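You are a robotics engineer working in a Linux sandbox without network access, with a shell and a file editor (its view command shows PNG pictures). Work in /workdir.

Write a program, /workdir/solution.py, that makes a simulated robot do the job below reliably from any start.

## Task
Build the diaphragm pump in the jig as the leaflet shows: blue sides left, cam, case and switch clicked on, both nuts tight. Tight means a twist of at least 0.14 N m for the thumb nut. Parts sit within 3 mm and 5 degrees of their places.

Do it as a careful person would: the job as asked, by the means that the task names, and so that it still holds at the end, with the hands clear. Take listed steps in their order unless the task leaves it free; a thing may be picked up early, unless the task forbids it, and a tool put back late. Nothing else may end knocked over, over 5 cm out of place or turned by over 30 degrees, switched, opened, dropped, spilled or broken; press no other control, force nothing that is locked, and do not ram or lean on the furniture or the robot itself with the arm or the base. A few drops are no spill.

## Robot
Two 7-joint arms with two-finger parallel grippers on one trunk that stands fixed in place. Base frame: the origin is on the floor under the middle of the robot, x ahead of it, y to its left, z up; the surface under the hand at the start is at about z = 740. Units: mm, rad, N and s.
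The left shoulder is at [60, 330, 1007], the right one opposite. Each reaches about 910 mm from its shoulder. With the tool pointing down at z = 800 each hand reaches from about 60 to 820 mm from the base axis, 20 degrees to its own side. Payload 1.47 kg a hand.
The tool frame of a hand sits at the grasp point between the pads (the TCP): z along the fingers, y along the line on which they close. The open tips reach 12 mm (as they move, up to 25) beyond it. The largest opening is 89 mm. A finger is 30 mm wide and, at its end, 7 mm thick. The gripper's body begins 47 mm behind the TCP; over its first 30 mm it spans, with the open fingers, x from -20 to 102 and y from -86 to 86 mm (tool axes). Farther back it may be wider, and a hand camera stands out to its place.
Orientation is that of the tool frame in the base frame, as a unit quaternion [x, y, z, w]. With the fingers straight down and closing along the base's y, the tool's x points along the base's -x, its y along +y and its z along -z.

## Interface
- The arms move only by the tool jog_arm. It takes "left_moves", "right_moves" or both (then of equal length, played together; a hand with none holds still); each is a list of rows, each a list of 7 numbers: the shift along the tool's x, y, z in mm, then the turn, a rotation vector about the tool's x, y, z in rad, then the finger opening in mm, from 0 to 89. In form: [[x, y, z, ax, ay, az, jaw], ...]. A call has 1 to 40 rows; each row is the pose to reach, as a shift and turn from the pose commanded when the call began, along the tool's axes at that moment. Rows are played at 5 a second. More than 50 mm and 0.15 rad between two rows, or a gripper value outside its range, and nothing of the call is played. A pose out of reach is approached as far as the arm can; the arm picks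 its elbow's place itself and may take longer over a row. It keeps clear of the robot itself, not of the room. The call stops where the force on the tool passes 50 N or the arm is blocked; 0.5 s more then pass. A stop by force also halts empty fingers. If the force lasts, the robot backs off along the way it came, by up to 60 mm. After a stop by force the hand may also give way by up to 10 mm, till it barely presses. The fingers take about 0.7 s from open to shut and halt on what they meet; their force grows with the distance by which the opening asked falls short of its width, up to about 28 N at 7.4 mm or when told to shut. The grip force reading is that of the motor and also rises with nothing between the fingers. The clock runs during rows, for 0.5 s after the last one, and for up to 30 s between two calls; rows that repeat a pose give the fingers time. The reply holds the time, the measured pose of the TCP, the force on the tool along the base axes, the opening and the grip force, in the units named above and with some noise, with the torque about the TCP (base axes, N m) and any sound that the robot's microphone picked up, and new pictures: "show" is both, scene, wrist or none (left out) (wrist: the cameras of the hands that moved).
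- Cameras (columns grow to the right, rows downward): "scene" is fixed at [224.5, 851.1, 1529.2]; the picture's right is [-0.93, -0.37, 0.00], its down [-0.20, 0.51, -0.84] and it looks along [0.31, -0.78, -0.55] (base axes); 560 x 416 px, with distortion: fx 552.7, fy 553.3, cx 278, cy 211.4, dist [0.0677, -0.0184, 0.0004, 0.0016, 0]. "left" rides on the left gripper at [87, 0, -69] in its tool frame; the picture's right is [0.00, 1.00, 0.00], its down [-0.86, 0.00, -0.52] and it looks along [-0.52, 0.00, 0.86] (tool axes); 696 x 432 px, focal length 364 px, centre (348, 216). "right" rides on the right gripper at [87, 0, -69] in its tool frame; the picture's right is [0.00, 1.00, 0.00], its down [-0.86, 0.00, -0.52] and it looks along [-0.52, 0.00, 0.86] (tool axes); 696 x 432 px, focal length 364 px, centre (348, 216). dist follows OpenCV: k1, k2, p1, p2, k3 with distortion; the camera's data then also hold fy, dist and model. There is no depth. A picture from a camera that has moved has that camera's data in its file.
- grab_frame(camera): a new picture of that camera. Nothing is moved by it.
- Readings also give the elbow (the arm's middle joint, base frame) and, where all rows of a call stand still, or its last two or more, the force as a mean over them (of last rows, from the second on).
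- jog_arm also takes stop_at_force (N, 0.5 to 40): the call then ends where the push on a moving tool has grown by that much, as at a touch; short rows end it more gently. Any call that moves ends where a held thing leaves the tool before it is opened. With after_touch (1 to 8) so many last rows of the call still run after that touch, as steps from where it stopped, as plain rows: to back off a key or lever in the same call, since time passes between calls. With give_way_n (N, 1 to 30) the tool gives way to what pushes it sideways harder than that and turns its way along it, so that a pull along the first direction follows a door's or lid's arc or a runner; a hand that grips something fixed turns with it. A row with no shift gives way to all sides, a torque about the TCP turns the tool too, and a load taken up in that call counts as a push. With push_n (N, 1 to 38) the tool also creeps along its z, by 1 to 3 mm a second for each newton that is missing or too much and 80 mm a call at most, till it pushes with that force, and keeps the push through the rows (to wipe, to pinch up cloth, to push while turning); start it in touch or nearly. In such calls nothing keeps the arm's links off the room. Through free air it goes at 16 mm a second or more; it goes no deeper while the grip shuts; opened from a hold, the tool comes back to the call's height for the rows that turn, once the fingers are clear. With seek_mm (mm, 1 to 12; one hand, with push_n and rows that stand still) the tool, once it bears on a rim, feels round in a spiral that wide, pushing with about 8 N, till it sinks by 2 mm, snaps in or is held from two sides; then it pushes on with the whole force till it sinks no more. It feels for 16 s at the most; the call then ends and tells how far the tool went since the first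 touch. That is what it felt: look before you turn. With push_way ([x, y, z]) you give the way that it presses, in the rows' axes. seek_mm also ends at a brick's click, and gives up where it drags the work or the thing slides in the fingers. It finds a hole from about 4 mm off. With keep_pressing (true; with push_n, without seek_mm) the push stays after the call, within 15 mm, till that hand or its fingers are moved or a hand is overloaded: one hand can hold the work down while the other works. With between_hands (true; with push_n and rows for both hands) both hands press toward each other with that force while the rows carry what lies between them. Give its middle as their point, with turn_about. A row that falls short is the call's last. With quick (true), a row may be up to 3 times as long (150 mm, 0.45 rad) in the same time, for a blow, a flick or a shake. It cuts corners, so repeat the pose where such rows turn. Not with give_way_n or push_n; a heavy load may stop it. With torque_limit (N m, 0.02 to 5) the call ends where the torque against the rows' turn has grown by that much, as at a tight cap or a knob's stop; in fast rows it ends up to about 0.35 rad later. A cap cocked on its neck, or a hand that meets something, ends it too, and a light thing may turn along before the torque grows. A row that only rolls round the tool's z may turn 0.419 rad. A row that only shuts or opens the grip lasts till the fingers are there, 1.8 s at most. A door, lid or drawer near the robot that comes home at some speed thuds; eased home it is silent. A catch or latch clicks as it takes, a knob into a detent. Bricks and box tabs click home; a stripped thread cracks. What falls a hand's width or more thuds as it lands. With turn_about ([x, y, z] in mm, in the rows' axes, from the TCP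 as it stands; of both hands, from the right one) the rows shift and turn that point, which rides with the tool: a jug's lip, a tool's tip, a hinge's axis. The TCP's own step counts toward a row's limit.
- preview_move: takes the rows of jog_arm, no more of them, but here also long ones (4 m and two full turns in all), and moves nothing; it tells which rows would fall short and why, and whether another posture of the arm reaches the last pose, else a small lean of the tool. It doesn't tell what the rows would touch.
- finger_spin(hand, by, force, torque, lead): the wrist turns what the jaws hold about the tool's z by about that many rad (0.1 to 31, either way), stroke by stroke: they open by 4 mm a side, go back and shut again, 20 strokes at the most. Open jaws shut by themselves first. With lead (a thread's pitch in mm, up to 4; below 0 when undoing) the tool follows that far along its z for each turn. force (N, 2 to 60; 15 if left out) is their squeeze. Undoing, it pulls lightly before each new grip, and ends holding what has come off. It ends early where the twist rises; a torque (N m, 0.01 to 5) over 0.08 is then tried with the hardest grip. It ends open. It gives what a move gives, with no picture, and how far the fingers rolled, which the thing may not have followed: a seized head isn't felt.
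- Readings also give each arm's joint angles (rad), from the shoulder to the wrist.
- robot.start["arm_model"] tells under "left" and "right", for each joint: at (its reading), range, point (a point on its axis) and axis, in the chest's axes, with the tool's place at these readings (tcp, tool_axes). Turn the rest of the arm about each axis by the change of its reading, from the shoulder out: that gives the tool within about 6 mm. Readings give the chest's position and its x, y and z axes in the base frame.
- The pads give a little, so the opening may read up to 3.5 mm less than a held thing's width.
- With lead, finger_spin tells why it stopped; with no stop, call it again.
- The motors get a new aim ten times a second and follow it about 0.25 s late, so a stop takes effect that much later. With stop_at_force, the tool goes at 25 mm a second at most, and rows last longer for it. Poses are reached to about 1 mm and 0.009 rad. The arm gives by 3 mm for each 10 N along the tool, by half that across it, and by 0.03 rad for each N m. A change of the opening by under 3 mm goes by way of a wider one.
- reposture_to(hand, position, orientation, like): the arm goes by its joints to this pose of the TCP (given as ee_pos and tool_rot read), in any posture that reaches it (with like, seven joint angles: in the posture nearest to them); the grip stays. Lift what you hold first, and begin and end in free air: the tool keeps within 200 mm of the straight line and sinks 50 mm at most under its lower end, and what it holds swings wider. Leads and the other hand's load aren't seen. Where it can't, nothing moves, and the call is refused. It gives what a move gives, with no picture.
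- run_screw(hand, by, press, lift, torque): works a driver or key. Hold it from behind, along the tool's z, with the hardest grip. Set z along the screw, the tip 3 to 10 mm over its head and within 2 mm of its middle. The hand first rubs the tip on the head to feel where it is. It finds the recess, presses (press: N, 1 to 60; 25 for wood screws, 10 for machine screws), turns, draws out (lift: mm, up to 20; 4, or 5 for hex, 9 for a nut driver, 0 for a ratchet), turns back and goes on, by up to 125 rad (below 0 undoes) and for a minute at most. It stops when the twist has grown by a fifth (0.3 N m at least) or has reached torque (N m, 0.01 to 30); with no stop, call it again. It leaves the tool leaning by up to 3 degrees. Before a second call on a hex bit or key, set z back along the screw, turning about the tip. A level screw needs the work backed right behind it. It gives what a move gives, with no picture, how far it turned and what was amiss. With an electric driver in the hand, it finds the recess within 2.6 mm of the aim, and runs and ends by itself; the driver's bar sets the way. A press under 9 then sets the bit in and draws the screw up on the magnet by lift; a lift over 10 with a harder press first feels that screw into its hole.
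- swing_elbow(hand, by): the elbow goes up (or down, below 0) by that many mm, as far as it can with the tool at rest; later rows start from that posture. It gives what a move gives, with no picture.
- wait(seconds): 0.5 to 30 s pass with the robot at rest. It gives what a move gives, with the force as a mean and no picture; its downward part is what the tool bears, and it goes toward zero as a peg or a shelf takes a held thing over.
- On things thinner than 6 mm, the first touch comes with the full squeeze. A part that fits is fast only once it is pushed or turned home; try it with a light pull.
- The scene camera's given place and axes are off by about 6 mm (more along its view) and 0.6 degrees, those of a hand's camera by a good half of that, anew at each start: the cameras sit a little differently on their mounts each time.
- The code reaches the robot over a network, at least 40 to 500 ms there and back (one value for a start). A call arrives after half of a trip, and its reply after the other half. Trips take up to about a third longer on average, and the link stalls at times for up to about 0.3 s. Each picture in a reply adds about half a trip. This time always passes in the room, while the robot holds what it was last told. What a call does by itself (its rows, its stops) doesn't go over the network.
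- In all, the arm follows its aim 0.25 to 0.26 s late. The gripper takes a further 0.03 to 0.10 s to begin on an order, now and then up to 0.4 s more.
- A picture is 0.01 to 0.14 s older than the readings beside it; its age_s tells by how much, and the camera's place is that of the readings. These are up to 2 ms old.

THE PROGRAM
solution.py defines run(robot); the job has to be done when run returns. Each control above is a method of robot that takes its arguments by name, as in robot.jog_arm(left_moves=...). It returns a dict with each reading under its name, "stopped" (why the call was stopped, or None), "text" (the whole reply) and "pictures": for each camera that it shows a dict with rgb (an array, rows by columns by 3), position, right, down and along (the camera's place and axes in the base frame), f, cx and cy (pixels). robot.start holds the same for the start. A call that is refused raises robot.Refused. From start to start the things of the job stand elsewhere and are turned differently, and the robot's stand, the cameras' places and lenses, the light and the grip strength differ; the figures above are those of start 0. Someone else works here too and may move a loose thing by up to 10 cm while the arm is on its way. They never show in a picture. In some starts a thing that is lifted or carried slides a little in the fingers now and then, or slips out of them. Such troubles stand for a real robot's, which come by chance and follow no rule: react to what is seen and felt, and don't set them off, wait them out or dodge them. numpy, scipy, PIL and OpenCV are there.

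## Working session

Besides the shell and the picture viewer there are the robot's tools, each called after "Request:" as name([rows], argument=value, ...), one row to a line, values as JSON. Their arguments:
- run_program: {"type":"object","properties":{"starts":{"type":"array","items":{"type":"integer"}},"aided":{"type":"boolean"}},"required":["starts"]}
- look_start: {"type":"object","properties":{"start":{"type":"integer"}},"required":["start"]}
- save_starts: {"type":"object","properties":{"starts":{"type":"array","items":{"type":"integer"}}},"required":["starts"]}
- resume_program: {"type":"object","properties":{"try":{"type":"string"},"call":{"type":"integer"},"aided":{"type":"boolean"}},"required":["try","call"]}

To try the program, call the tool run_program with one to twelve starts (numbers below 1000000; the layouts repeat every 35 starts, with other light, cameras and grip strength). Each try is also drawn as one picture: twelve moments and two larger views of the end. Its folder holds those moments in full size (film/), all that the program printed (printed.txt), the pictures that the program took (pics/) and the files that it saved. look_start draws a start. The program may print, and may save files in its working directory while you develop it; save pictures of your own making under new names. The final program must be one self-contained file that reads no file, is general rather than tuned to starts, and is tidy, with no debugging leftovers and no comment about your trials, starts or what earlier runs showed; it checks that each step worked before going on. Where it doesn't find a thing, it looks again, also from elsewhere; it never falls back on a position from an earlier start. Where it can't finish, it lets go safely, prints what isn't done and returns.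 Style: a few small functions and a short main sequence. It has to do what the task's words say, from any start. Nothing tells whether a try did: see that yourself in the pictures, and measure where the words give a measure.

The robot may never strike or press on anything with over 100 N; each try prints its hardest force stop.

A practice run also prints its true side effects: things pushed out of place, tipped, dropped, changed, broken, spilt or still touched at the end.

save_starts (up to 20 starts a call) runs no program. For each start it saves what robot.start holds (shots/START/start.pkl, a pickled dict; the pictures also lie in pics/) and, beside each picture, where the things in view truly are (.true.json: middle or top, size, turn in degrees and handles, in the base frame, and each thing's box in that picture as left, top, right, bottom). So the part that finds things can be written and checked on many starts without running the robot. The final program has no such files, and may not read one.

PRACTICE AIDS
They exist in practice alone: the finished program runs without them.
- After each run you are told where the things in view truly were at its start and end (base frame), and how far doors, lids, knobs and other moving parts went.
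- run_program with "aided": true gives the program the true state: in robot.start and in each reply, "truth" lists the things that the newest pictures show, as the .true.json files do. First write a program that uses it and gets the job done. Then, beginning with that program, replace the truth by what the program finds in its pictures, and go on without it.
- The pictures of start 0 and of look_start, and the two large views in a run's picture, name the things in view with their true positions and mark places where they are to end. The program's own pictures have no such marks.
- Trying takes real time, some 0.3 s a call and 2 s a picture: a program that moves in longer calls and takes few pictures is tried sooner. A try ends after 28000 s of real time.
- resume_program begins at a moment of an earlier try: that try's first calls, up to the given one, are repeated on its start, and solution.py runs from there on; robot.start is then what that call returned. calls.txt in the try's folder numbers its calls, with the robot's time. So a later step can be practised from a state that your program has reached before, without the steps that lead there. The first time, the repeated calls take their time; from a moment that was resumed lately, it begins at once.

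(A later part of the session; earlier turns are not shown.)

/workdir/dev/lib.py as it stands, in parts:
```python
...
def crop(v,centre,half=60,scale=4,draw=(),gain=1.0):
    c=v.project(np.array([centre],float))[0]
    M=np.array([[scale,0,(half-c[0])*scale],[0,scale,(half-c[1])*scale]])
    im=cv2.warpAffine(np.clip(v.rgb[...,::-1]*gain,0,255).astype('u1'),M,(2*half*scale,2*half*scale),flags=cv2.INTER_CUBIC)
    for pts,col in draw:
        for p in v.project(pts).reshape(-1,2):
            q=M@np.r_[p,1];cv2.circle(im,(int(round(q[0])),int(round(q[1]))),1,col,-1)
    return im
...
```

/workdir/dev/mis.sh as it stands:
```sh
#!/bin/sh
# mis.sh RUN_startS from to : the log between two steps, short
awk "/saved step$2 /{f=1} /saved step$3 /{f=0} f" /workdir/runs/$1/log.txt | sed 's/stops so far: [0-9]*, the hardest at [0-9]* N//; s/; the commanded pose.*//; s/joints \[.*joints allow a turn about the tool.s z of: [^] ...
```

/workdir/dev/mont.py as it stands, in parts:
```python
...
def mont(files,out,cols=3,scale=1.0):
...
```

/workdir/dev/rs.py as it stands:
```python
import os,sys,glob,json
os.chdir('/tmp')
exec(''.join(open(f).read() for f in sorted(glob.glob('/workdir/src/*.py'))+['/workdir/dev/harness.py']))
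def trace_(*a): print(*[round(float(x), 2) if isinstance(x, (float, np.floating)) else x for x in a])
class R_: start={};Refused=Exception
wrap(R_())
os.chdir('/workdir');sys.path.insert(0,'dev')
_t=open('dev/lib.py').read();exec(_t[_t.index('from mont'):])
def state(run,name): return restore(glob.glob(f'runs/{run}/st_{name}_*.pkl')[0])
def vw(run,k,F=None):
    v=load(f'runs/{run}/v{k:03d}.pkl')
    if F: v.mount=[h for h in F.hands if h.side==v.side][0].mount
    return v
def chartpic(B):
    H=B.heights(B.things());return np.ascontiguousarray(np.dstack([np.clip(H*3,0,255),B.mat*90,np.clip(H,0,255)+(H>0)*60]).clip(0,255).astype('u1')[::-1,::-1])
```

```bash
cd /workdir; sh dev/mis.sh 034_start45 2 3 200 | head -70; echo ......; sh dev/mis.sh 034_start53 4 5 200 | head -60
```

```text
== saved step2 at call 345
[346] plan crank case left [654.43 238.68   0.06] roll 1.78 lean 0.0 cost 0.59 goal False
[349] hover [ 0.28 -0.38  0.04  0.   -0.   -0.  ] [0.74, 0.7]
[354] taken [ 0.14  0.72  0.13  0.   -0.   -0.  ] 0.95 51.9
FORCED DROP at [610.7 124.3 846.5] row 8 of 11
TRAVEL FAILED left goal [610.24 124.26 846.47] roll 1.931326520954065 tilt 0.0015728051043431084 at [610.7 124.4 846.5] 1.9267030734166672 0.004469641845828917 
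PRINT Mishap: the left hand was stopped on its way.
[363] blot [610. 138. 796.] 0.43
[363] blot [658. 164. 740.] 0.14
[363] blot [724. 256. 740.] 0.1
TWISTED left [-0.246, 0.527, 0.686, 1.609, -0.358, 1.134, 1.447] [619.63 155.64 913.83] 4.37 0.0
[375] blot [606. 124. 810.] 0.38
[375] blot [638. 168. 750.] 0.1
[375] study fallen [609.42 125.47 810.02] [ 0. -0.  1.] 0.12
[375] plan crank case left [609.42 125.47   0.01] roll 1.93 lean 0.0 cost 29.8 goal (array([350.08, -55.02, 740.02]), np.float64(1.0))
   #383 t885 jog_arm left {} pos [609.3 135.9 834.2] F [-0.8  0.1  3. ] T [ 0.01  0.05 -0.01] w 40.0 g 0.1 | heard: snap
PRINT Mishap: the fingers missed the crank case.
[397] blot [606. 122. 810.] 0.38
[397] blot [638. 166. 750.] 0.1
[397] study fallen [610.37 125.11 810.18] [ 0.   -0.01  1.  ] 0.11
[397] plan crank case left [610.37 125.11   3.12] roll 1.89 lean 0.0 cost 29.78 goal (array([350.03, -54.97, 740.18]), np.float64(1.0))
PRINT Mishap: the fingers missed the crank case.
[415] blot [606. 122. 810.] 0.38
[415] blot [632. 170. 750.] 0.1
[415] study fallen [610.35 124.98 810.11] [ 0. -0.  1.] 0.11
[415] plan crank case left [610.35 124.98  -0.01] roll 1.9 lean 0.0 cost 29.79 goal (array([350.06, -55.03, 740.11]), np.float64(1.0))
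PRINT Mishap: the fingers missed the crank case.
[434] blot [606. 122. 810.] 0.38
[434] blot [632. 170. 750.] 0.1
[434] study fallen [609.86 124.29 810.17] [ 0. -0.  1.] 0.1
[434] plan crank case left [609.86 124.29  -0.04] roll 1.88 lean 0.0 cost 29.78 goal (array([350.04, -55.04, 740.17]), np.float64(1.0))
PRINT Mishap: the fingers missed the crank case.
[452] blot [606. 122. 810.] 0.38
[452] blot [650. 154. 740.] 0.08
[452] study fallen [610.26 124.24 810.16] [-0.01 -0.    1.  ] 0.1
[452] plan crank case left [610.26 124.24  -0.04] roll 1.87 lean 0.0 cost 29.78 goal (array([350.11, -54.96, 740.16]), np.float64(1.0))
PRINT Mishap: the fingers missed the crank case.
[470] blot [606. 122. 810.] 0.38
[470] blot [650. 154. 740.] 0.08
[470] study fallen [609.97 123.42 810.12] [0. 0. 1.] 0.11
[470] plan crank case left [609.97 123.42  -0.05] roll 1.87 lean 0.0 cost 29.79 goal (array([350.11, -55.04, 740.12]), np.float64(1.0))
PRINT Mishap: the fingers missed the crank case.
[488] blot [606. 122. 810.] 0.38
[488] study fallen [609.78 123.8  810.14] [-0.  0.  1.] 0.11
[488] plan crank case left [609.78 123.8   -0.04] roll 1.87 lean 0.0 cost 29.78 goal (array([350.13, -55.04, 740.14]), np.float64(1.0))
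PRINT Mishap: the fingers missed the crank case.
[506] blot [606. 122. 810.] 0.38
[506] study fallen [609.84 123.84 810.13] [ 0. -0.  1.] 0.11
[506] plan crank case left [609.84 123.84  -0.07] roll 1.85 lean 0.0 cost 29.78 goal (array([350.05, -54.99, 740.13]), np.float64(1.0))
PRINT Mishap: the fingers missed the crank case.
[524] blot [606. 122. 810.] 0.38
[524] study fallen [610.29 123.61 810.11] [-0.  0.  1.] 0.11
[524] plan crank case left [610.29 123.61  -0.07] roll 1.84 lean 0.0 cost 29.78 goal (array([350.12, -54.99, 740.11]), np.float64(1.0))
PRINT Mishap: the fingers missed the crank case.
[542] blot [606. 122. 810.] 0.38
[542] study fallen [610.19 123.73 810.18] [-0.  0.  1.] 0.11
[542] plan crank case left [610.19 123.73  -0.06] roll 1.86 lean 0.0 cost 29.78 goal (array([350.14, -55.01, 740.18]), np.float64(1.0))
PRINT Mishap: the fingers missed the crank case.
[560] blot [606. 122. 810.] 0.38
[560] study fallen [610.   123.92 810.12] [-0.  0.  1.] 0.1
[560] plan crank case left [610.   123.92  -0.06] roll 1.86 lean 0.0 cost 29.78 goal (array([350.12, -55.01, 740.12]), np.float64(1.0))
PRINT Mishap: the fingers missed the crank case.
[578] blot [606. 124. 810.] 0.38
[578] study fallen [610.49 123.71 810.2 ] [-0.  0.  1.] 0.1
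[578] plan crank case left [610.49 123.71   3.07] roll 1.84 lean 0.0 cost 29.77 goal (array([350.15, -55.  , 740.2 ]), np.float64(1.0))
PRINT Mishap: the fingers missed the crank case.
[597] blot [606. 122. 810.] 0.38
[597] study fallen [609.77 123.73 810.11] [0. 0. 1.] 0.1
[597] plan crank case left [609.77 123.73  -0.06] roll 1.85 lean 0.0 cost 29.78 goal (array([350.12, -55.04, 740.11]), np.float64(1.0))
PRINT Mishap: the fingers missed the crank case.
......
== saved step4 at call 306
[306] plan diaphragm holder right [384.8   10.37   0.04] roll 2.34 lean 0.0 cost 0.71 goal False
[309] hover [ 0.08  1.29 -0.01 -0.    0.    0.  ] [0.89, 0.87]
[316] taken [ 0.22  0.29  0.08  0.    0.01 -0.01] 0.94 51.7
FORCED DROP at [609.2 -74.4 891.2] row 13 of 17
TRAVEL FAILED right goal [609.23 -74.44 891.42] roll 1.997030096756573 tilt 0.004479493084030978 at [609.2 -74.6 891.1] 1.9990047879506974 0.008241530018180846 
PRINT Mishap: the right hand was stopped on its way.
   TRUTH {'name': 'wobble plate', 'centre': [608.0, -75.0, 814.0], 'size': [34.0, 34.0, 17.0], 'yaw': 157.0, 'tilt': 9, 'foot_top_z': [802.0, 825.0]}
   TRUTH {'name': 'diaphragm holder', 'centre': [592.0, -65.0, 845.0], 'size': [52.0, 52.0, 14.0], 'yaw': 71.0, 'tilt': 56, 'foot_top_z': [816.0, 873.0]}
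[324] blot [ 432. -228.  756.] 0.36
[324] blot [ 674. -418.  740.] 0.33
[324] blot [ 682. -112.  740.] 0.19
[368] blot [ 462. -344.  740.] 0.43
[368] blot [ 480. -292.  740.] 0.38
[368] blot [520.  72. 740.] 0.24
[454] blot [824. 182. 740.] 0.2
[454] blot [ 824. -272.  740.] 0.13
[454] blot [ 728. -418.  740.] 0.12
[467] blot [824. 182. 740.] 0.16
[467] study fallen [890.57 141.74 754.08] [ 0. -0. -1.] 0.56
[541] blot [ 318. -340.  740.] 0.33
[541] blot [ 312. -286.  740.] 0.28
[541] blot [ 444. -354.  740.] 0.24
PRINT Not done: the diaphragm holder was not found; not fitted: diaphragm holder, valve plate, blue inlet valve, red outlet valve, pump head, thumb nut, thumb nut, pressure switch.
JOINTS [-1.98  0.92  1.44  0.63 -2.03  1.07 -2.54] [ 0.28  1.76  2.27  2.63 -0.84  2.4   2.12]
```

```bash
cd /workdir; sh dev/mis.sh 034_start47 8 9 220 | head -70; cat dev/drops.py | head -60; cat /tmp/b.py
```

```text
== saved step8 at call 636
[636] plan pump head left [523.99  79.    -0.08] roll 1.99 lean 0.0 cost 0.85 goal False
[640] hover [-0.14  0.7   0.03  0.    0.    0.  ] [0.85, 0.85]
[648] taken [-0.37 -0.11  0.05 -0.    0.   -0.01] 0.94 51.9
FORCED DROP at [601.8 -15.5 900.4] row 7 of 13
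TRAVEL FAILED left goal [610.87 -24.15 891.75] roll 2.140986998039261 tilt 0.0037261294075326364 at [601.8 -15.3 899.9] 2.1266678578603346 0.006325388217978644 
PRINT Mishap: the left hand was stopped on its way.
   TRUTH {'name': 'pump head', 'centre': [571.0, 29.0, 769.0], 'size': [86.0, 52.0, 23.0], 'yaw': -103.0, 'tilt': 36, 'foot_top_z': [731.0, 807.0]}
[658] blot [574.  26. 740.] 0.41
TWISTED left [-0.028, 0.634, 0.661, 1.489, -0.408, 1.161, 1.433] [606.06  57.69 898.82] 4.33 0.0
[672] blot [576.  26. 740.] 0.34
[672] study fallen [586.29  20.02 740.21] [ 0.01 -0.    1.  ] 0.37
PRINT Mishap: there is no room to take hold of the pump head.
[680] blot [574.  26. 740.] 0.2
[692] blot [576.  26. 740.] 0.17
[692] study fallen [585.86  20.33 740.34] [-0.01 -0.    1.  ] 0.38
PRINT Mishap: there is no room to take hold of the pump head.
[698] blot [574.  26. 740.] 0.1
[710] blot [574.  26. 740.] 0.08
[710] study fallen [584.37  20.46 740.49] [0.01 0.01 1.  ] 0.39
PRINT Mishap: there is no room to take hold of the pump head.
PRINT Not done: the pump head was not found; not fitted: pump head, thumb nut, thumb nut, pressure switch.
JOINTS [-1.96  0.63  0.66  0.64 -2.85  0.99 -2.53] [ 0.31  1.76  2.27  2.68 -0.41  2.18  2.52]
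exec(open('/workdir/dev/rs.py').read())
D=[]
for d in sorted(glob.glob('runs/026_*')):
    for l in open(d+'/log.txt'):
        if l.startswith('DROP'):
            r=json.loads(l[5:]);r['run']=d[5:];r['kind']=STEPS[r['step']].kind;D.append(r)
def shot(i,j,px=200,size=None):
    r=D[i];v=vw(r['run'],r['views'][j]);c=r['last']['centre'];k=r['kind']
    h=int((size or max(k.radius*1.5,k.points[:,2].max()*.8))*364/norm(v.eye-c))
    im=cv2.resize(crop(v,c,h,4),(px,px));cv2.putText(im,f"{i}",(3,14),0,.5,(0,255,255),1);return im
PAL=dict(mat=(0,60,0),light=(255,255,255),dark=(70,70,70),red=(255,0,0),blue=(0,0,255),orange=(255,128,0),brass=(220,220,0),green=(0,255,0))
def cls(i,j,px=200):
    r=D[i];v=vw(r['run'],r['views'][j]);c=r['last']['centre'];k=r['kind']
    v.rgb=sum(np.float32(v.colours[n])[...,None]*np.float32(PAL[n]) for n in PAL)
    h=int(max(k.radius*1.5,k.points[:,2].max()*.8)*364/norm(v.eye-c))
    return cv2.resize(crop(v,c,h,4),(px,px))
def over(i,j,P,px=200):
    r=D[i];v=vw(r['run'],r['views'][j]);c=r['last']['centre'];k=r['kind']
    h=int(max(k.radius*1.5,k.points[:,2].max()*.8)*364/norm(v.eye-c));sc=max(1,round(px/2/h))
    im=cv2.resize(crop(v,c,h,sc,[(apply(P,k.points),(0,255,255))]),(px,px));cv2.putText(im,f"{i}",(3,14),0,.5,(0,255,255),1);return im
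exec(open('/workdir/dev/drops.py').read())
def tl(P): return np.degrees(np.arccos(np.clip(P[2,2],-1,1)))
L=[]
def trace_(*a): L.append(a)
for i,r in enumerate(D):
    if i%2!=int(sys.argv[1]): continue
    F=state(r['run'],f"drop{r['step']}");B=F.bench;st=STEPS[r['step']];k=st.kind;B.standing=set();B.dead_ends=[];B.loose[st]=None
    V=[vw(r['run'],j) for j in r['views']];c=np.array(r['last']['centre']);t=time.time()
    L.clear();bl=B.blots(st,V[:1]);far=' '.join(f"{norm((a[1]-c)[:2]):.0f}:{a[2]:.2f}" for a in L)
    L.clear();B.study(st,V[1:],pose(*c[:2],TABLE));P=B.loose[st]
    near=' '.join(f"{norm((a[1]-c)[:2]):.0f}:{a[2]:.2f}" if a[0]=='blot' else f"{a[0][6]}{a[-1]:.2f}" for a in L)
    ok=P is not None and abs(tl(P)-r['last']['tilt'])<12 and norm((apply(P,(0,0,k.points[:,2].max()/2))-c)[:2])<4 and (st in B.standing)==(r['last']['tilt']<5)
    print(f"{k.name[:6]:6s} {i:2d} {r['last']['tilt']:3d}",far,'|',near,'' if ok else f"BAD {P is not None and round(tl(P))}",flush=True)
```

```bash
cd /workdir; for f in runs/0{2[7-9],3[0-4]}_*/log.txt; do grep -n -B3 -E "left the|slipped|thud" $f | grep -v FORCED | grep -E "left the|slipped out|thud" | sed "s|^|$(basename $(dirname $f)) |" | sed 's/stops so far: [0-9]*, the hardest at [0-9]* N//' | cut -c1-230; done | grep -v "^034" | head -50
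```

```text
029_start12 37:   #95 t271 jog_arm right {} pos [ 410.8 -124.3  874.8] F [-0.2  0.7  0. ] T [ 0.    0.   -0.02] w 88.7 g 0.1 | heard: thud
029_start12 86:   #185 t551 jog_arm right {} pos [ 409.8 -124.   869.4] F [ 0.3 -0.3 -0.3] T [-0.03 -0.01 -0.01] w 88.3 g 0.0 | heard: thud
029_start12 357:   #691 t2211 jog_arm left {} pos [370.2 -25.1 872.7] F [ 0.  -0.1  0.4] T [0.02 0.01 0.  ] w 88.2 g 0.0 | heard: thud 
029_start12 408:   #778 t2523 jog_arm right {} pos [371.  -24.8 868.2] F [-0.4  0.7  0.2] T [ 0.01 -0.01  0.01] w 89.1 g 0.1 | heard: thud 
029_start21 37:   #94 t236 jog_arm right {} pos [574.9 -74.5 859.1] F [-0.1  0.4 -0.1] T [ 0.    0.03 -0.03] w 9.5 g 0.1 | stopped in row 8 (right hand): the held thing left the tool
029_start21 38:TRAVEL FAILED right goal [499.96 -84.59 858.91] roll 3.2375385950920297 tilt 0.8352865934135101 at [574.9 -74.5 859.1] 1.4962493615128678 0.02332058180303095 joints [-0.515, 1.555, 1.578, 1.686, -1.557, 1.576, -0.99
029_start21 56:   #106 t262 jog_arm right {} pos [500.1 -84.7 858.4] F [0.  0.1 0.1] T [-0.01 -0.01 -0.01] w 88.6 g 0.1 | heard: thud
029_start21 106:   #193 t489 jog_arm left {} pos [452.5 -92.  871. ] F [-2.5 -0.9 -0.3] T [ 0.1  -0.16  0.17] w 3.2 g 0.1 | heard: thud stopped in row 16 (left hand): the held thing left the tool
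029_start21 107:TRAVEL FAILED left goal [ 419.96 -124.59  858.41] roll 2.5319907175497662 tilt 0.8854034128308177 at [452.5 -92.  871. ] 2.359347491427747 0.7579732946418236 joints [-0.36, 1.597, 1.628, 1.246, -1.614, 1.616, -1.07
029_start21 126:   #206 t525 jog_arm right {} pos [ 399.9 -125.1  865.9] F [-0.7  0.4  0.1] T [ 0.01  0.01 -0.02] w 88.5 g 0.0 | heard: thud
029_start21 192:   #318 t828 jog_arm left {} pos [ 480.  -264.6  869.9] F [ 0.1 -0.2  0. ] T [0.01 0.01 0.01] w 88.7 g 0.1 | heard: thud
029_start3 37:   #94 t225 jog_arm left {} pos [469.6  24.9 858. ] F [ 0.   0.5 -0.8] T [-0.01  0.    0.01] w 88.4 g 0.2 | heard: thud
029_start3 55:   #127 t304 jog_arm right {} pos [369.5  25.6 878.3] F [-0.1 -0.2  0.8] T [0.01 0.01 0.04] w 88.7 g 0.1 | heard: thud
029_start3 261:   #511 t1440 jog_arm right {} pos [ 490.6 -155.6  870.2] F [ 0.2 -0.2  0. ] T [0.02 0.04 0.  ] w 88.6 g 0.0 | heard: thud 
029_start3 360:   #685 t1957 jog_arm right {} pos [ 489.7 -134.4  869.4] F [-0.1 -0.1 -0.5] T [-0.01  0.    0.  ] w 88.5 g 0.1 | heard: thud 
029_start8 37:   #96 t259 jog_arm right {} pos [419.9  85.1 856.3] F [0.6 0.1 0.2] T [-0.03  0.02  0.02] w 88.6 g 0.2 | heard: thud
029_start8 136:   #271 t803 jog_arm left {} pos [459.9 204.3 862.9] F [-0.1 -0.9  0.5] T [-0.01  0.04  0.  ] w 88.4 g 0.0 | heard: thud
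029_start8 154:   #302 t887 jog_arm right {} pos [560.8  25.9 868.3] F [ 0.4 -1.1 -0.5] T [ 0.01 -0.01  0.01] w 89.1 g 0.1 | heard: thud
029_start8 173:   #334 t976 jog_arm right {} pos [380.4 204.4 858.1] F [ 0.3 -0.1  0.7] T [-0.02  0.03 -0.01] w 88.6 g 0.2 | heard: thud
029_start8 222:   #414 t1237 jog_arm right {} pos [380.3  44.5 871.2] F [ 0.6 -0.5  0.3] T [-0.02 -0.02  0.02] w 88.7 g 0.1 | heard: thud
031_start0 179:   #292 t596 jog_arm right {} pos [628.6 -35.8 907.5] F [ 0.  -0.5 -0.5] T [ 0.05  0.03 -0.01] w 1.1 g 0.0 | heard: thud stopped in row 22 (right hand): the held thing left the tool
031_start0 180:TRAVEL FAILED right goal [651.31 -43.15 874.79] roll 2.9150572477473604 tilt 0.002556491291568193 at [628.6 -35.8 907.5] 2.658684162607086 0.0019997863675667304 joints [-0.4, 1.417, 1.484, 1.737, -1.431, 1.459, -0.9
031_start0 206:   #343 t752 jog_arm right {} pos [434.2   1.8 892.8] F [-0.1  0.7  0.1] T [ 0.02 -0.01 -0.03] w 1.4 g 0.0 | heard: thud stopped in row 17 (right hand): the held thing left the tool
031_start0 207:TRAVEL FAILED right goal [ 450.37 -107.36  786.76] roll 3.405686357286893 tilt 1.4901161193847656e-08 at [434.2   1.8 892.8] 2.2820606749176617 0.007211980061933551 joints [-0.213, 1.215, 1.335, 1.855, -1.279, 1.26,
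031_start14 151:   #254 t508 jog_arm left {'stop_at_force': 3} pos [399.4   5.6 790.8] F [-0.8 -0.6 -0.6] T [ 0.04 -0.01  0.02] w 1.4 g 0.0 | stopped in row 2 (left hand): the held thing left the tool
031_start15 71:   #143 t347 jog_arm left {} pos [606.   39.8 854. ] F [-0.4 -0.7  0.5] T [ 0.04 -0.07  0.01] w 39.9 g 0.0 | stopped in row 10 (left hand): the held thing left the tool
031_start15 72:TRAVEL FAILED left goal [610.16  25.4  846.82] roll 2.079162251369182 tilt 0.0049510406767492845 at [606.   39.8 854. ] 2.084649999877635 0.006324976999570211 joints [-0.752, 1.529, 1.569, 1.775, -1.532, 1.559, -0.2
031_start15 331:   #537 t1535 jog_arm left {} pos [590.7  43.6 900.3] F [ 0.5 -0.1  0.3] T [ 0.01 -0.02  0.  ] w 10.3 g 0.0 | heard: thud stopped in row 16 (left hand): the held thing left the tool
031_start15 332:TRAVEL FAILED left goal [590.66  43.6  898.95] roll 1.2902470462378108 tilt 0.0018529827644750128 at [590.7  43.6 900.3] 1.28954166258633 0.0044724572380839996 joints [0.094, 0.712, 0.845, 1.927, -0.719, 0.836, -1.
031_start3 127:   #213 t432 jog_arm left {} pos [565.7   6.7 897.9] F [ 0.6 -0.1  0.1] T [-0.07  0.04 -0.02] w 40.0 g 0.1 | heard: thud stopped in row 27 (left hand): the held thing left the tool
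031_start3 128:TRAVEL FAILED left goal [609.91  26.75 891.51] roll 2.0824872566291845 tilt 0.000720077064331061 at [565.7   6.7 897.9] 1.6716650664507937 0.005655482019001735 joints [-0.253, 1.543, 1.566, 1.866, -1.539, 1.555, -2.
032_start28 78:   #151 t310 jog_arm left {} pos [610.6 140.7 853.4] F [-0.3 -1.1 -0.3] T [ 0.15 -0.05 -0.03] w 40.3 g 0.1 | heard: thud stopped in row 11 (left hand): the held thing left the tool
032_start28 79:TRAVEL FAILED left goal [610.38  74.96 847.08] roll 2.00319879100104 tilt 0.0011118349658685552 at [610.6 140.7 853.4] 2.15309805033081 0.005657209722044708 joints [-0.909, 1.553, 1.587, 1.772, -1.548, 1.585, 0.024]
032_start30 134:   #221 t443 jog_arm left {'stop_at_force': 3} pos [474.8 -40.6 783.5] F [ 0.1  0.1 -0.2] T [-0.01  0.02 -0.02] w 39.5 g 0.1 | stopped in row 1 (left hand): the held thing left the tool
032_start33 54:   #120 t287 jog_arm left {} pos [444.3 -67.9 857.1] F [-2.  -1.3  0. ] T [ 0.14 -0.24  0.06] w 3.7 g 0.1 | heard: thud stopped in row 15 (left hand): the held thing left the tool
032_start33 55:TRAVEL FAILED left goal [350.41 -95.19 789.96] roll 0.26576940461569976 tilt 0.14606663170417028 at [444.3 -67.9 857.1] 0.26697529571595446 0.14684495805682837 joints [-0.094, 1.632, 1.674, 1.031, -1.777, 1.518, -2.
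032_start33 229:   #375 t827 jog_arm right {} pos [ 616.5 -174.3  908.6] F [ 0.9 -0.4  0.7] T [ 0.09  0.02 -0.04] w 9.4 g 0.1 | heard: thud stopped in row 9 (right hand): the held thing left the tool
032_start33 230:TRAVEL FAILED right goal [ 409.97 -214.78  789.51] roll 4.597079996649866 tilt 0.15222707931072285 at [ 616.5 -174.3  908.6] 4.6046385143203885 0.14453014448857696 joints [-0.63, 1.363, 1.363, 1.517, -1.211, 1.314,
032_start33 390:   #631 t1684 jog_arm right {} pos [ 585.6 -104.5  908.8] F [-1.6  1.5 -0.1] T [-0.21 -0.15  0.01] w 9.3 g 0.2 | heard: thud stopped in row 13 (right hand): the held thing left the tool
032_start33 391:TRAVEL FAILED right goal [610.13 -74.21 895.46] roll 1.2699885460241536 tilt 0.004695264044168037 at [ 585.6 -104.5  908.8] 1.307413245133135 0.010769708579249814 joints [-1.227, 1.403, 1.541, 2.267, -1.459, 1.442,
033_start100 106:   #190 t412 jog_arm left {} pos [738.9  97.8 915.1] F [0.7 0.4 0.1] T [ 0.01  0.06 -0.01] w 21.5 g 0.1 | heard: thud stopped in row 10 (left hand): the held thing left the tool
033_start100 107:TRAVEL FAILED left goal [461.45  74.31 795.09] roll 3.0503620093789956 tilt 0.3061277379318571 at [738.9  97.8 915.1] 3.0567842633840505 0.3064822308091134 joints [-0.26, 1.56, 1.491, 0.997, -1.62, 1.223, 0.361] -
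033_start106 186:   #320 t662 jog_arm left {} pos [546.9  33.6 902.7] F [0.5 0.2 0.1] T [-0.03 -0.02  0.02] w 39.7 g 0.1 | heard: thud stopped in row 24 (left hand): the held thing left the tool
033_start106 187:TRAVEL FAILED left goal [440.28 -54.32 785.79] roll 0.570894262413686 tilt 0.0038121586397023904 at [546.9  33.6 902.7] 1.9807390173838777 0.0019998343538229417 joints [-0.41, 1.086, 1.325, 1.316, -1.037, 1.478, 0
033_start106 269:   #442 t910 jog_arm left {} pos [434.4 -49.5 906.9] F [-0.6 -0.4  0.8] T [ 0.01 -0.04  0.03] w 40.0 g 0.1 | heard: thud stopped in row 21 (left hand): the held thing left the tool
033_start106 270:TRAVEL FAILED left goal [421.22 -56.03 789.41] roll 3.1107914043176046 tilt 0.29694256936191726 at [434.4 -49.5 906.9] 3.110297792773859 0.2950445015312242 joints [-0.372, 1.421, 1.248, 1.075, -1.417, 1.096, 0.463
033_start111 201:   #333 t670 jog_arm right {} pos [511.2 -91.9 897.6] F [-0.1  0.3 -0.4] T [0.   0.   0.04] w 40.0 g 0.0 | heard: thud stopped in row 23 (right hand): the held thing left the tool
033_start111 202:TRAVEL FAILED right goal [611.7  -24.5  892.19] roll 2.062987708432372 tilt 0.005163345675573992 at [511.2 -91.9 897.6] 3.597155125605378 0.004471625473545949 joints [-0.942, 1.157, 1.452, 2.344, -1.346, 1.203, 2.
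```

```bash
cd /workdir; sh dev/mis.sh 034_start51 4 5 200 | head -24; grep -n "view" runs/034_start51/log.txt | awk '$NF>=300' | head -40 | tr '\n' ';'; echo; sh dev/mis.sh 034_start46 8 9 200 | head -30; cat dev/lib.py | sed -n '/from mont/,$p'
```

```text
== saved step4 at call 352
[352] plan diaphragm holder left [522.01 159.77   0.41] roll 2.34 lean 0.0 cost 2.52 goal False
[356] hover [ 0.13 -0.75  0.05  0.   -0.   -0.01] [0.64, 0.65]
[362] taken [ 0.56 -0.54 -0.15  0.   -0.   -0.  ] 0.82 51.9
FORCED DROP at [655.2 -15.8 900.2] row 11 of 17
TRAVEL FAILED left goal [660.2  -23.85 891.85] roll 2.1060526709139067 tilt 0.007400162352253263 at [654.4 -17.2 900.1] 2.1136245343244235 0.010199235807962583 
PRINT Mishap: the left hand was stopped on its way.
   TRUTH {'name': 'diaphragm holder', 'centre': [605.0, 108.0, 747.0], 'size': [52.0, 52.0, 14.0], 'yaw': 126.0, 'tilt': 180, 'foot_top_z': [740.0, 754.0]}
[371] blot [608. 106. 740.] 0.44
[371] blot [ 746. -368.  740.] 0.44
[371] blot [ 692. -364.  740.] 0.22
[384] blot [606. 108. 740.] 0.36
[384] study fallen [605.3  108.37 740.21] [-0.    0.01  1.  ] 0.56
[384] plan diaphragm holder left [605.3  108.37   0.6 ] roll 1.0 lean 0.0 cost 30.0 goal (array([380.06,  75.34, 740.21]), np.float64(1.0))
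   #394 t1022 jog_arm left {'stop_at_force': 3} pos [389.3  71.6 764.7] F [-0.9  0.2  1. ] T [ 0.03  0.03 -0.01] w 52.0 g 28.4 | stopped in row 7 (left hand): the force on the tool changed by as much 
   TRUTH {'name': 'diaphragm holder', 'centre': [381.0, 75.0, 747.0], 'size': [52.0, 52.0, 14.0], 'yaw': -113.0, 'tilt': 180, 'foot_top_z': [740.0, 754.0]}
[410] blot [382.  76. 740.] 0.39
[410] study fallen [380.66  75.67 740.02] [ 0. -0.  1.] 0.61
[410] plan diaphragm holder right [380.66  75.67  -1.94] roll 1.29 lean 0.0 cost 29.95 goal (array([ 480.04, -244.71,  740.02]), np.float64(1.0))
   #420 t1108 jog_arm right {'stop_at_force': 3} pos [ 489.7 -245.1  764.2] F [-0.2  0.2  0.5] T [ 0.   -0.02 -0.02] w 52.2 g 27.7 | stopped in row 7 (right hand): the force on the tool changed by as 
   TRUTH {'name': 'diaphragm holder', 'centre': [479.0, -245.0, 747.0], 'size': [52.0, 52.0, 14.0], 'yaw': 87.0, 'tilt': 180, 'foot_top_z': [740.0, 754.0]}
[436] blot [ 478. -242.  740.] 0.35
[436] study fallen [ 478.8  -244.51  740.05] [-0.  0.  1.] 0.58
[436] plan diaphragm holder right [ 478.8  -244.51    1.52] roll 1.81 lean 0.0 cost 29.99 goal (array([ 480.03, -244.71,  740.05]), np.float64(1.0))
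148:   view 69 right call 302;151:   view 70 right call 306;155:   view 71 right call 311;157:   view 72 right call 314;162:   view 73 right call 324;163:   view 74 right call 327;169:   view 75 right call 330;173:   view 76 right call 336;175:   view 77 right call 339;180:   view 78 right call 349;181:   view 79 right call 352;187:   view 80 left call 356;191:   view 81 left call 362;197:   view 82 right call 368;198:   view 83 right call 371;202:   view 84 left call 375;203:   view 85 left call 378;204:   view 86 left call 381;205:   view 87 left call 384;213:   view 88 left call 401;214:   view 89 left call 404;215:   view 90 left call 407;216:   view 91 left call 410;224:   view 92 right call 427;225:   view 93 right call 430;226:   view 94 right call 433;227:   view 95 right call 436;234:   view 96 right call 449;235:   view 97 right call 452;236:   view 98 right call 455;237:   view 99 right call 458;245:   view 100 right call 471;246:   view 101 right call 474;247:   view 102 right call 477;248:   view 103 right call 480;255:   view 104 right call 495;256:   view 105 right call 498;257:   view 106 right call 501;258:   view 107 right call 504;265:   view 108 right call 518;
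== saved step8 at call 490
[490] plan pump head right [ 685.93 -208.16    1.42] roll 0.35 lean 0.0 cost 1.3 goal False
[493] hover [ 0.66  0.39  0.08 -0.   -0.   -0.  ] [0.79, 0.77]
[498] taken [-0.31 -0.25  0.14 -0.   -0.    0.  ] 0.85 52.2
FORCED DROP at [ 674.5 -122.9  897.8] row 12 of 27
TRAVEL FAILED right goal [660.81 -23.87 891.26] roll 2.0510044517001713 tilt 0.004144939861918144 at [ 674.3 -122.2  897.8] 1.1291467678762674 0.0019988782776268164 
PRINT Mishap: the right hand was stopped on its way.
   TRUTH {'name': 'pump head', 'centre': [679.0, -140.0, 761.0], 'size': [86.0, 52.0, 23.0], 'yaw': -26.0, 'tilt': 18, 'foot_top_z': [735.0, 787.0]}
[506] blot [ 678. -140.  740.] 0.39
[518] study upright [ 668.35 -141.79  739.98   -0.      0.      1.23] 0.14
[518] blot [ 678. -140.  740.] 0.38
[518] study fallen [ 676.33 -138.23  763.01] [-0. -0. -1.] 0.52
[518] plan pump head right [ 676.33 -138.23    0.  ] roll 0.73 lean 0.3 cost 7.59 goal (array([374.06, 129.97, 784.75]), np.float64(-0.17))
   #526 t1011 jog_arm right {'stop_at_force': 3} pos [369.4 126.4 778.8] F [-0.2  0.   0.1] T [ 0.02 -0.01 -0.01] w 52.7 g 19.6 | stopped in row 7 (right hand): the force on the tool changed by as muc
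   TRUTH {'name': 'pump head', 'centre': [352.0, 113.0, 751.0], 'size': [86.0, 52.0, 23.0], 'yaw': 45.0, 'tilt': 180, 'foot_top_z': [740.0, 763.0]}
TWISTED left [-0.642, -0.415, 1.061, 2.417, 0.436, 0.981, 0.834] [404.89 153.96 907.57] 4.32 0.0
[542] study upright [354.88 112.25 740.    -0.     0.     2.37] 0.18
[542] blot [352. 114. 740.] 0.36
[542] study fallen [351.9  113.62 763.01] [-0. -0. -1.] 0.56
[542] plan pump head left [351.9  113.62   0.  ] roll 1.42 lean 0.45 cost 6.62 goal (array([ 453.39, -120.43,  783.26]), np.float64(-0.02))
   #551 t1084 jog_arm left {'stop_at_force': 3} pos [ 449.2 -117.2  783.7] F [-0.3  0.1  1. ] T [ 0.02  0.01 -0.02] w 51.9 g 19.6 | stopped in row 7 (left hand): the force on the tool changed by as mu
   TRUTH {'name': 'pump head', 'centre': [463.0, -126.0, 783.0], 'size': [86.0, 52.0, 23.0], 'yaw': 179.0, 'tilt': 90, 'foot_top_z': [740.0, 826.0]}
[567] blot [ 478. -128.  740.] 0.16
[567] study fallen [ 464.59 -131.    783.06] [-0.76  0.65  0.  ] 0.11
[567] plan pump head right [ 464.59 -131.     -1.67] roll 1.19 lean 0.0 cost 5.01 goal (array([377.29, 132.76, 757.67]), np.float64(0.89))
   #574 t1154 jog_arm right {'stop_at_force': 3} pos [373.9 129.  770.7] F [-1.   0.1  1.9] T [ 0.03 -0.06 -0.03] w 53.4 g 20.0 | 
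   TRUTH {'name': 'pump head', 'centre': [376.0, 130.0, 751.0], 'size': [86.0, 52.0, 23.0], 'yaw': 41.0, 'tilt': 180, 'foot_top_z': [740.0, 763.0]}
[590] study upright [381.86 127.49 740.06  -0.     0.     2.28] 0.14
[590] blot [376. 130. 740.] 0.35
[590] study fallen [376.99 129.91 763.11] [ 0.01 -0.02 -1.  ] 0.55
from mont import mont
np.set_printoptions(precision=2,suppress=True,linewidth=170)
K={'large motor':MOTOR,'wobble plate':WOBBLE,'diaphragm holder':HOLDER,'valve plate':VALVE_PLATE,'blue inlet valve':BLUE_VALVE,'red outlet valve':RED_VALVE,'pump head':HEAD,'brass cam':CAM,'crank case':CASE,'thumb nut':NUT,'pressure switch':SWITCH}
def load(f):
    d=pickle.load(open(f,'rb'));v=View(d['pic'],d['tool'],d['mount'],d['opening']);v.side=d['side'];v.truth=d.get('truth');v.opening=d['opening'];return v
def bgr(v): return np.ascontiguousarray(v.rgb.astype('u1')[...,::-1])
def crop(v,centre,half=60,scale=4,draw=(),gain=1.0):
    c=v.project(np.array([centre],float))[0]
    M=np.array([[scale,0,(half-c[0])*scale],[0,scale,(half-c[1])*scale]])
    im=cv2.warpAffine(np.clip(v.rgb[...,::-1]*gain,0,255).astype('u1'),M,(2*half*scale,2*half*scale),flags=cv2.INTER_CUBIC)
    for pts,col in draw:
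        for p in v.project(pts).reshape(-1,2):
            q=M@np.r_[p,1];cv2.circle(im,(int(round(q[0])),int(round(q[1]))),1,col,-1)
    return im
def truth(s):
    return json.load(open(f'/workdir/shots/{s%35}/pics/000_scene.true.json'))['things']
```

```bash
cd /workdir; export OMP_NUM_THREADS=1 OPENBLAS_NUM_THREADS=1; grep -n "view" runs/034_start47/log.txt | awk '$NF>=655' | head -8 | tr '\n' ';'; echo; grep -n "view" runs/034_start53/log.txt | awk '$NF>=318' | head -8 | tr '\n' ';'; echo;  grep -n "view" runs/034_start46/log.txt | awk '$NF>=555' | head -8 | tr '\n' ';'; echo; grep -n "view" runs/034_start45/log.txt | awk '$NF>=358' | head -8 | tr '\n' ';'; cat dev/mont.py
```

```text
375:   view 138 right call 655;376:   view 139 right call 658;378:   view 140 left call 663;379:   view 141 left call 666;380:   view 142 left call 669;382:   view 143 left call 672;386:   view 144 left call 677;387:   view 145 left call 680;
190:   view 80 right call 321;191:   view 81 right call 324;195:   view 82 right call 327;196:   view 83 right call 330;197:   view 84 right call 333;198:   view 85 right call 336;199:   view 86 right call 340;200:   view 87 right call 343;
347:   view 114 right call 558;348:   view 115 right call 561;349:   view 116 right call 564;350:   view 117 right call 567;358:   view 118 left call 581;359:   view 119 left call 584;360:   view 120 left call 587;361:   view 121 left call 590;
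193:   view 86 left call 360;194:   view 87 left call 363;198:   view 88 left call 366;199:   view 89 left call 369;200:   view 90 left call 372;202:   view 91 left call 375;211:   view 92 left call 388;212:   view 93 left call 391;import sys,cv2,numpy as np
def mont(files,out,cols=3,scale=1.0):
    ims=[cv2.imread(f) if isinstance(f,str) else f for f in files]
    ims=[cv2.resize(i,None,fx=scale,fy=scale,interpolation=cv2.INTER_AREA if scale<1 else cv2.INTER_CUBIC) for i in ims]
    h=max(i.shape[0] for i in ims);w=max(i.shape[1] for i in ims)
    rows=(len(ims)+cols-1)//cols
    M=np.zeros((rows*h,cols*w,3),np.uint8)
    for k,i in enumerate(ims):
        M[k//cols*h:k//cols*h+i.shape[0],k%cols*w:k%cols*w+i.shape[1]]=i
    cv2.imwrite(out,M)
if __name__=='__main__':
    mont(sys.argv[4:],sys.argv[1],int(sys.argv[2]),float(sys.argv[3]))
```

```bash
cd /workdir; export OMP_NUM_THREADS=1 OPENBLAS_NUM_THREADS=1; cat > /tmp/v1.py <<'E'
exec(open('/workdir/dev/rs.py').read())
ims=[]
def row(run,ks,c,mm=70):
    for k in ks:
        v=vw(run,k);h=int(mm*364/norm(v.eye-np.array(c)));ims.append(cv2.resize(crop(v,c,h,3),(300,300)))
row('034_start51',[84,85,86,87],(605,108,747),50)
row('034_start47',[140,141,142,143],(571,29,769),80)
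row('034_start53',[80,81],(592,-65,835),80)
row('034_start46',[114,116],(463,-126,783),70)
mont(ims,'/tmp/m.png',4)
E
python /tmp/v1.py
```

```text
(no output)
```

View /tmp/m.png

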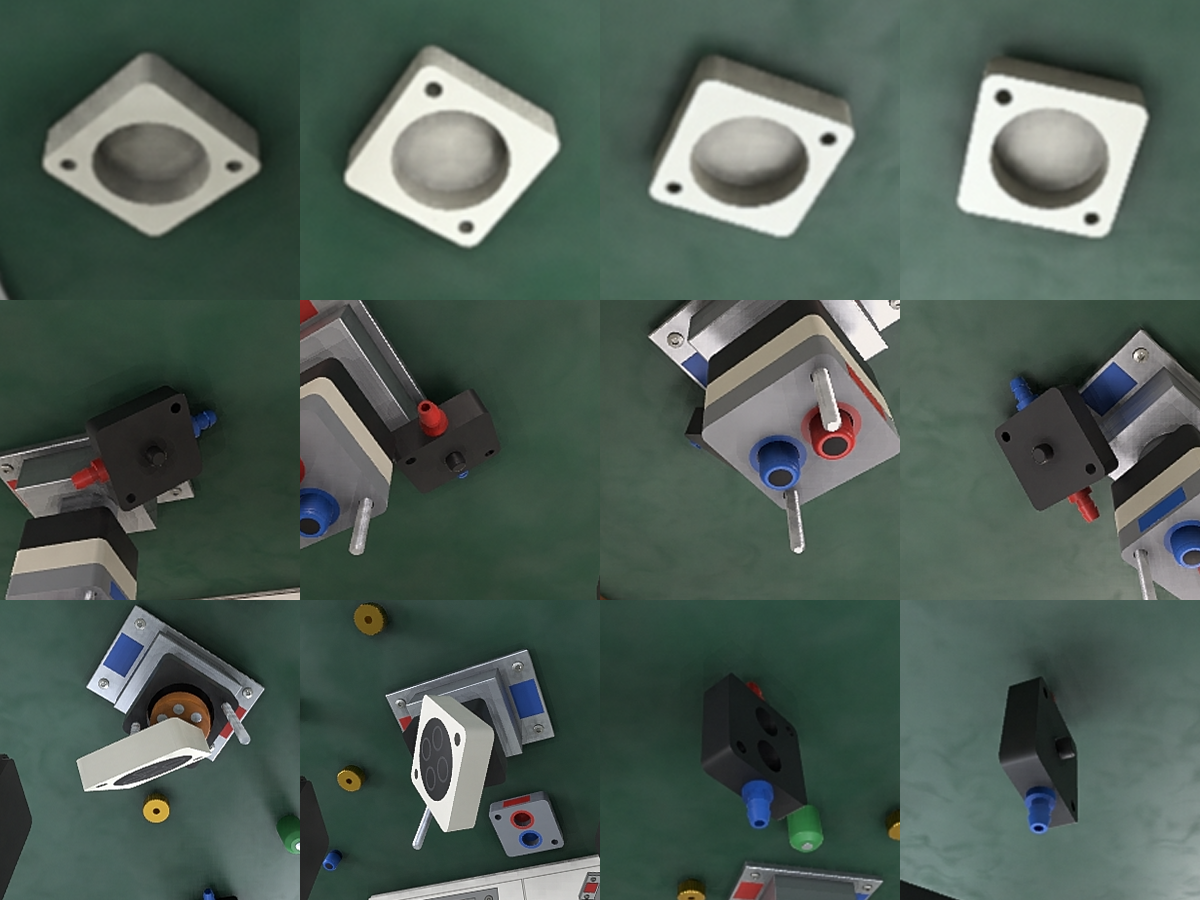

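```bash
cd /workdir; cat runs/034_*/log.txt | grep PRINT | sed -E 's/(motor|cam|crank case|wobble plate|diaphragm holder|valve plate|blue inlet valve|red outlet valve|pump head|thumb nut|pressure switch)/X/; s/left|right/H/' | cut -c1-80 | sort | uniq -c | sort -rn; grep -h -o "heard: [a-z, ]*" runs/03*/log.txt | sed 's/ stopped.*//' | sort | uniq -c; for f in runs/034_*/log.txt; do grep -A4 "FORCED DROP" $f | grep -E "FORCED|TRUTH" | sed "s|^|$(basename $(dirname $f) | cut -c10-) |" | sed "s/'size': [^]]*\], //; s/'foot_top_z.*//" | cut -c1-150; done
```

```text
     49 PRINT Mishap: the H hand was stopped on its way.
     20 PRINT Mishap: the fingers missed the X.
      6 PRINT The pump is built.
      3 PRINT Mishap: there is no room to take hold of the X.
      2 PRINT Mishap: the X slid in the fingers.
      2 PRINT Mishap: the X has been moved.
      1 PRINT Not done: the X was not found; not fitted: thumb nut, pressure switch.
      1 PRINT Not done: the X was not found; not fitted: pump head, thumb nut, thumb nut
      1 PRINT Not done: the X was not found; not fitted: diaphragm holder, valve plate, 
      1 PRINT Not done: the X could not be fitted; not fitted: pump head, thumb nut, thu
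      1 PRINT Not done: the X could not be fitted; not fitted: diaphragm holder, valve p
      1 PRINT Not done: the X could not be fitted; not fitted: crank case, wobble plate,
      1 PRINT Mishap: the X slipped out of the fingers.
      1 PRINT Mishap: the X did not click on.
    118 heard: snap
      2 heard: snap stops so far
     46 heard: thud
      2 heard: thud, thud
42 FORCED DROP at [661.4 125.5 853.6] row 11 of 16
42    TRUTH {'name': 'crank case', 'centre': [583.0, 124.0, 775.0], 'yaw': -100.0, 'tilt': 100, 
42 FORCED DROP at [673.9 220.9 906.7] row 9 of 21
42 FORCED DROP at [541.6  55.7 898.5] row 8 of 18
42 FORCED DROP at [669.5 179.  905.5] row 10 of 19
42 FORCED DROP at [680.  104.7 898.2] row 11 of 15
42    TRUTH {'name': 'thumb nut', 'centre': [869.0, -726.0, 11.0], 'yaw': 98.0, 'tilt': 90, 
43 FORCED DROP at [632.  123.8 838.6] row 7 of 14
43    TRUTH {'name': 'large motor', 'centre': [582.0, 50.0, 758.0], 'yaw': -112.0, 'tilt': 90, 
43 FORCED DROP at [664.6 124.1 851.7] row 5 of 11
43 FORCED DROP at [646.1 127.9 897.7] row 8 of 14
43    TRUTH {'name': 'diaphragm holder', 'centre': [606.0, 143.0, 762.0], 'yaw': -96.0, 'tilt': 39, 
43 FORCED DROP at [668.1 143.8 906.7] row 13 of 19
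43 FORCED DROP at [521.7 117.7 898.7] row 13 of 29
43 FORCED DROP at [641.8 145.8 907.6] row 11 of 16
44 FORCED DROP at [625.9 161.4 853.4] row 11 of 26
44 FORCED DROP at [614.1  71.3 908.3] row 12 of 19
45 FORCED DROP at [609.9 124.6 851.1] row 5 of 10
45    TRUTH {'name': 'brass cam', 'centre': [770.0, 198.0, 747.0], 'yaw': -154.0, 'tilt': 90, 
45 FORCED DROP at [610.7 124.3 846.5] row 8 of 11
46 FORCED DROP at [651.9 -26.7 905.3] row 9 of 16
46    TRUTH {'name': 'wobble plate', 'centre': [573.0, -34.0, 748.0], 'yaw': -159.0, 'tilt': 180, 
46 FORCED DROP at [ 674.5 -122.9  897.8] row 12 of 27
46    TRUTH {'name': 'pump head', 'centre': [679.0, -140.0, 761.0], 'yaw': -26.0, 'tilt': 18, 
47 FORCED DROP at [618.7   2.9 876.4] row 17 of 28
47    TRUTH {'name': 'large motor', 'centre': [630.0, 130.0, 758.0], 'yaw': -41.0, 'tilt': 90, 
47 FORCED DROP at [609.6 -25.  850.1] row 9 of 14
47 FORCED DROP at [612.3 -24.4 844.9] row 9 of 13
47    TRUTH {'name': 'crank case', 'centre': [603.0, 78.0, 764.0], 'yaw': 124.0, 'tilt': 95, 
47 FORCED DROP at [594.3  55.  907.3] row 8 of 17
47    TRUTH {'name': 'blue inlet valve', 'centre': [580.0, 110.0, 747.0], 'yaw': 106.0, 'tilt': 90, 
47 FORCED DROP at [601.8 -15.5 900.4] row 7 of 13
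47    TRUTH {'name': 'pump head', 'centre': [571.0, 29.0, 769.0], 'yaw': -103.0, 'tilt': 36, 
48 FORCED DROP at [661.3  25.6 845.9] row 18 of 21
48    TRUTH {'name': 'crank case', 'centre': [741.0, 51.0, 764.0], 'yaw': 125.0, 'tilt': 95, 
48 FORCED DROP at [639.5  23.3 907.3] row 7 of 15
48 FORCED DROP at [641.5  43.3 899.2] row 11 of 15
48    TRUTH {'name': 'thumb nut', 'centre': [517.0, 33.0, 751.0], 'yaw': 0.0, 'tilt': 90, 
49 FORCED DROP at [659.7  24.2 848. ] row 11 of 16
49 FORCED DROP at [594.2  53.5 899.5] row 7 of 15
49 FORCED DROP at [662.7  42.5 905.8] row 12 of 19
49    TRUTH {'name': 'blue inlet valve', 'centre': [548.0, 80.0, 747.0], 'yaw': 73.0, 'tilt': 90, 
50 FORCED DROP at [607.8  23.5 835.1] row 13 of 16
50 FORCED DROP at [663.2  74.5 849.7] row 5 of 13
50 FORCED DROP at [616.8 -75.5 905.5] row 13 of 27
50    TRUTH {'name': 'blue inlet valve', 'centre': [616.0, -116.0, 747.0], 'yaw': -11.0, 'tilt': 90, 
50 FORCED DROP at [608.7 -14.4 911. ] row 7 of 14
50    TRUTH {'name': 'pressure switch', 'centre': [607.0, -55.0, 751.0], 'yaw': -2.0, 'tilt': 90, 
51 FORCED DROP at [635.9 -24.  849.1] row 9 of 16
51 FORCED DROP at [658.2 -25.  847.5] row 8 of 12
51    TRUTH {'name': 'crank case', 'centre': [728.0, 66.0, 764.0], 'yaw': 34.0, 'tilt': 95, 
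51 FORCED DROP at [655.2 -15.8 900.2] row 11 of 17
51    TRUTH {'name': 'diaphragm holder', 'centre': [605.0, 108.0, 747.0], 'yaw': 126.0, 'tilt': 180, 
52 FORCED DROP at [ 602.1 -110.8  899.3] row 13 of 28
52 FORCED DROP at [602.2   7.7 905.5] row 9 of 15
52    TRUTH {'name': 'red outlet valve', 'centre': [699.0, -111.0, 748.0], 'yaw': -64.0, 'tilt': 180, 
52 FORCED DROP at [590.   47.9 903.9] row 10 of 15
52    TRUTH {'name': 'thumb nut', 'centre': [537.0, 103.0, 751.0], 'yaw': 109.0, 'tilt': 90, 
52 FORCED DROP at [609.5  25.5 908.9] row 14 of 19
53 FORCED DROP at [610.2 -73.7 878.2] row 19 of 25
53    TRUTH {'name': 'large motor', 'centre': [538.0, -137.0, 763.0], 'yaw': -48.0, 'tilt': 116, 
53 FORCED DROP at [609.4 -73.6 850.3] row 10 of 14
53 FORCED DROP at [609.2 -74.4 891.2] row 13 of 17
53    TRUTH {'name': 'wobble plate', 'centre': [608.0, -75.0, 814.0], 'yaw': 157.0, 'tilt': 9, 
53    TRUTH {'name': 'diaphragm holder', 'centre': [592.0, -65.0, 845.0], 'yaw': 71.0, 'tilt': 56, 
```

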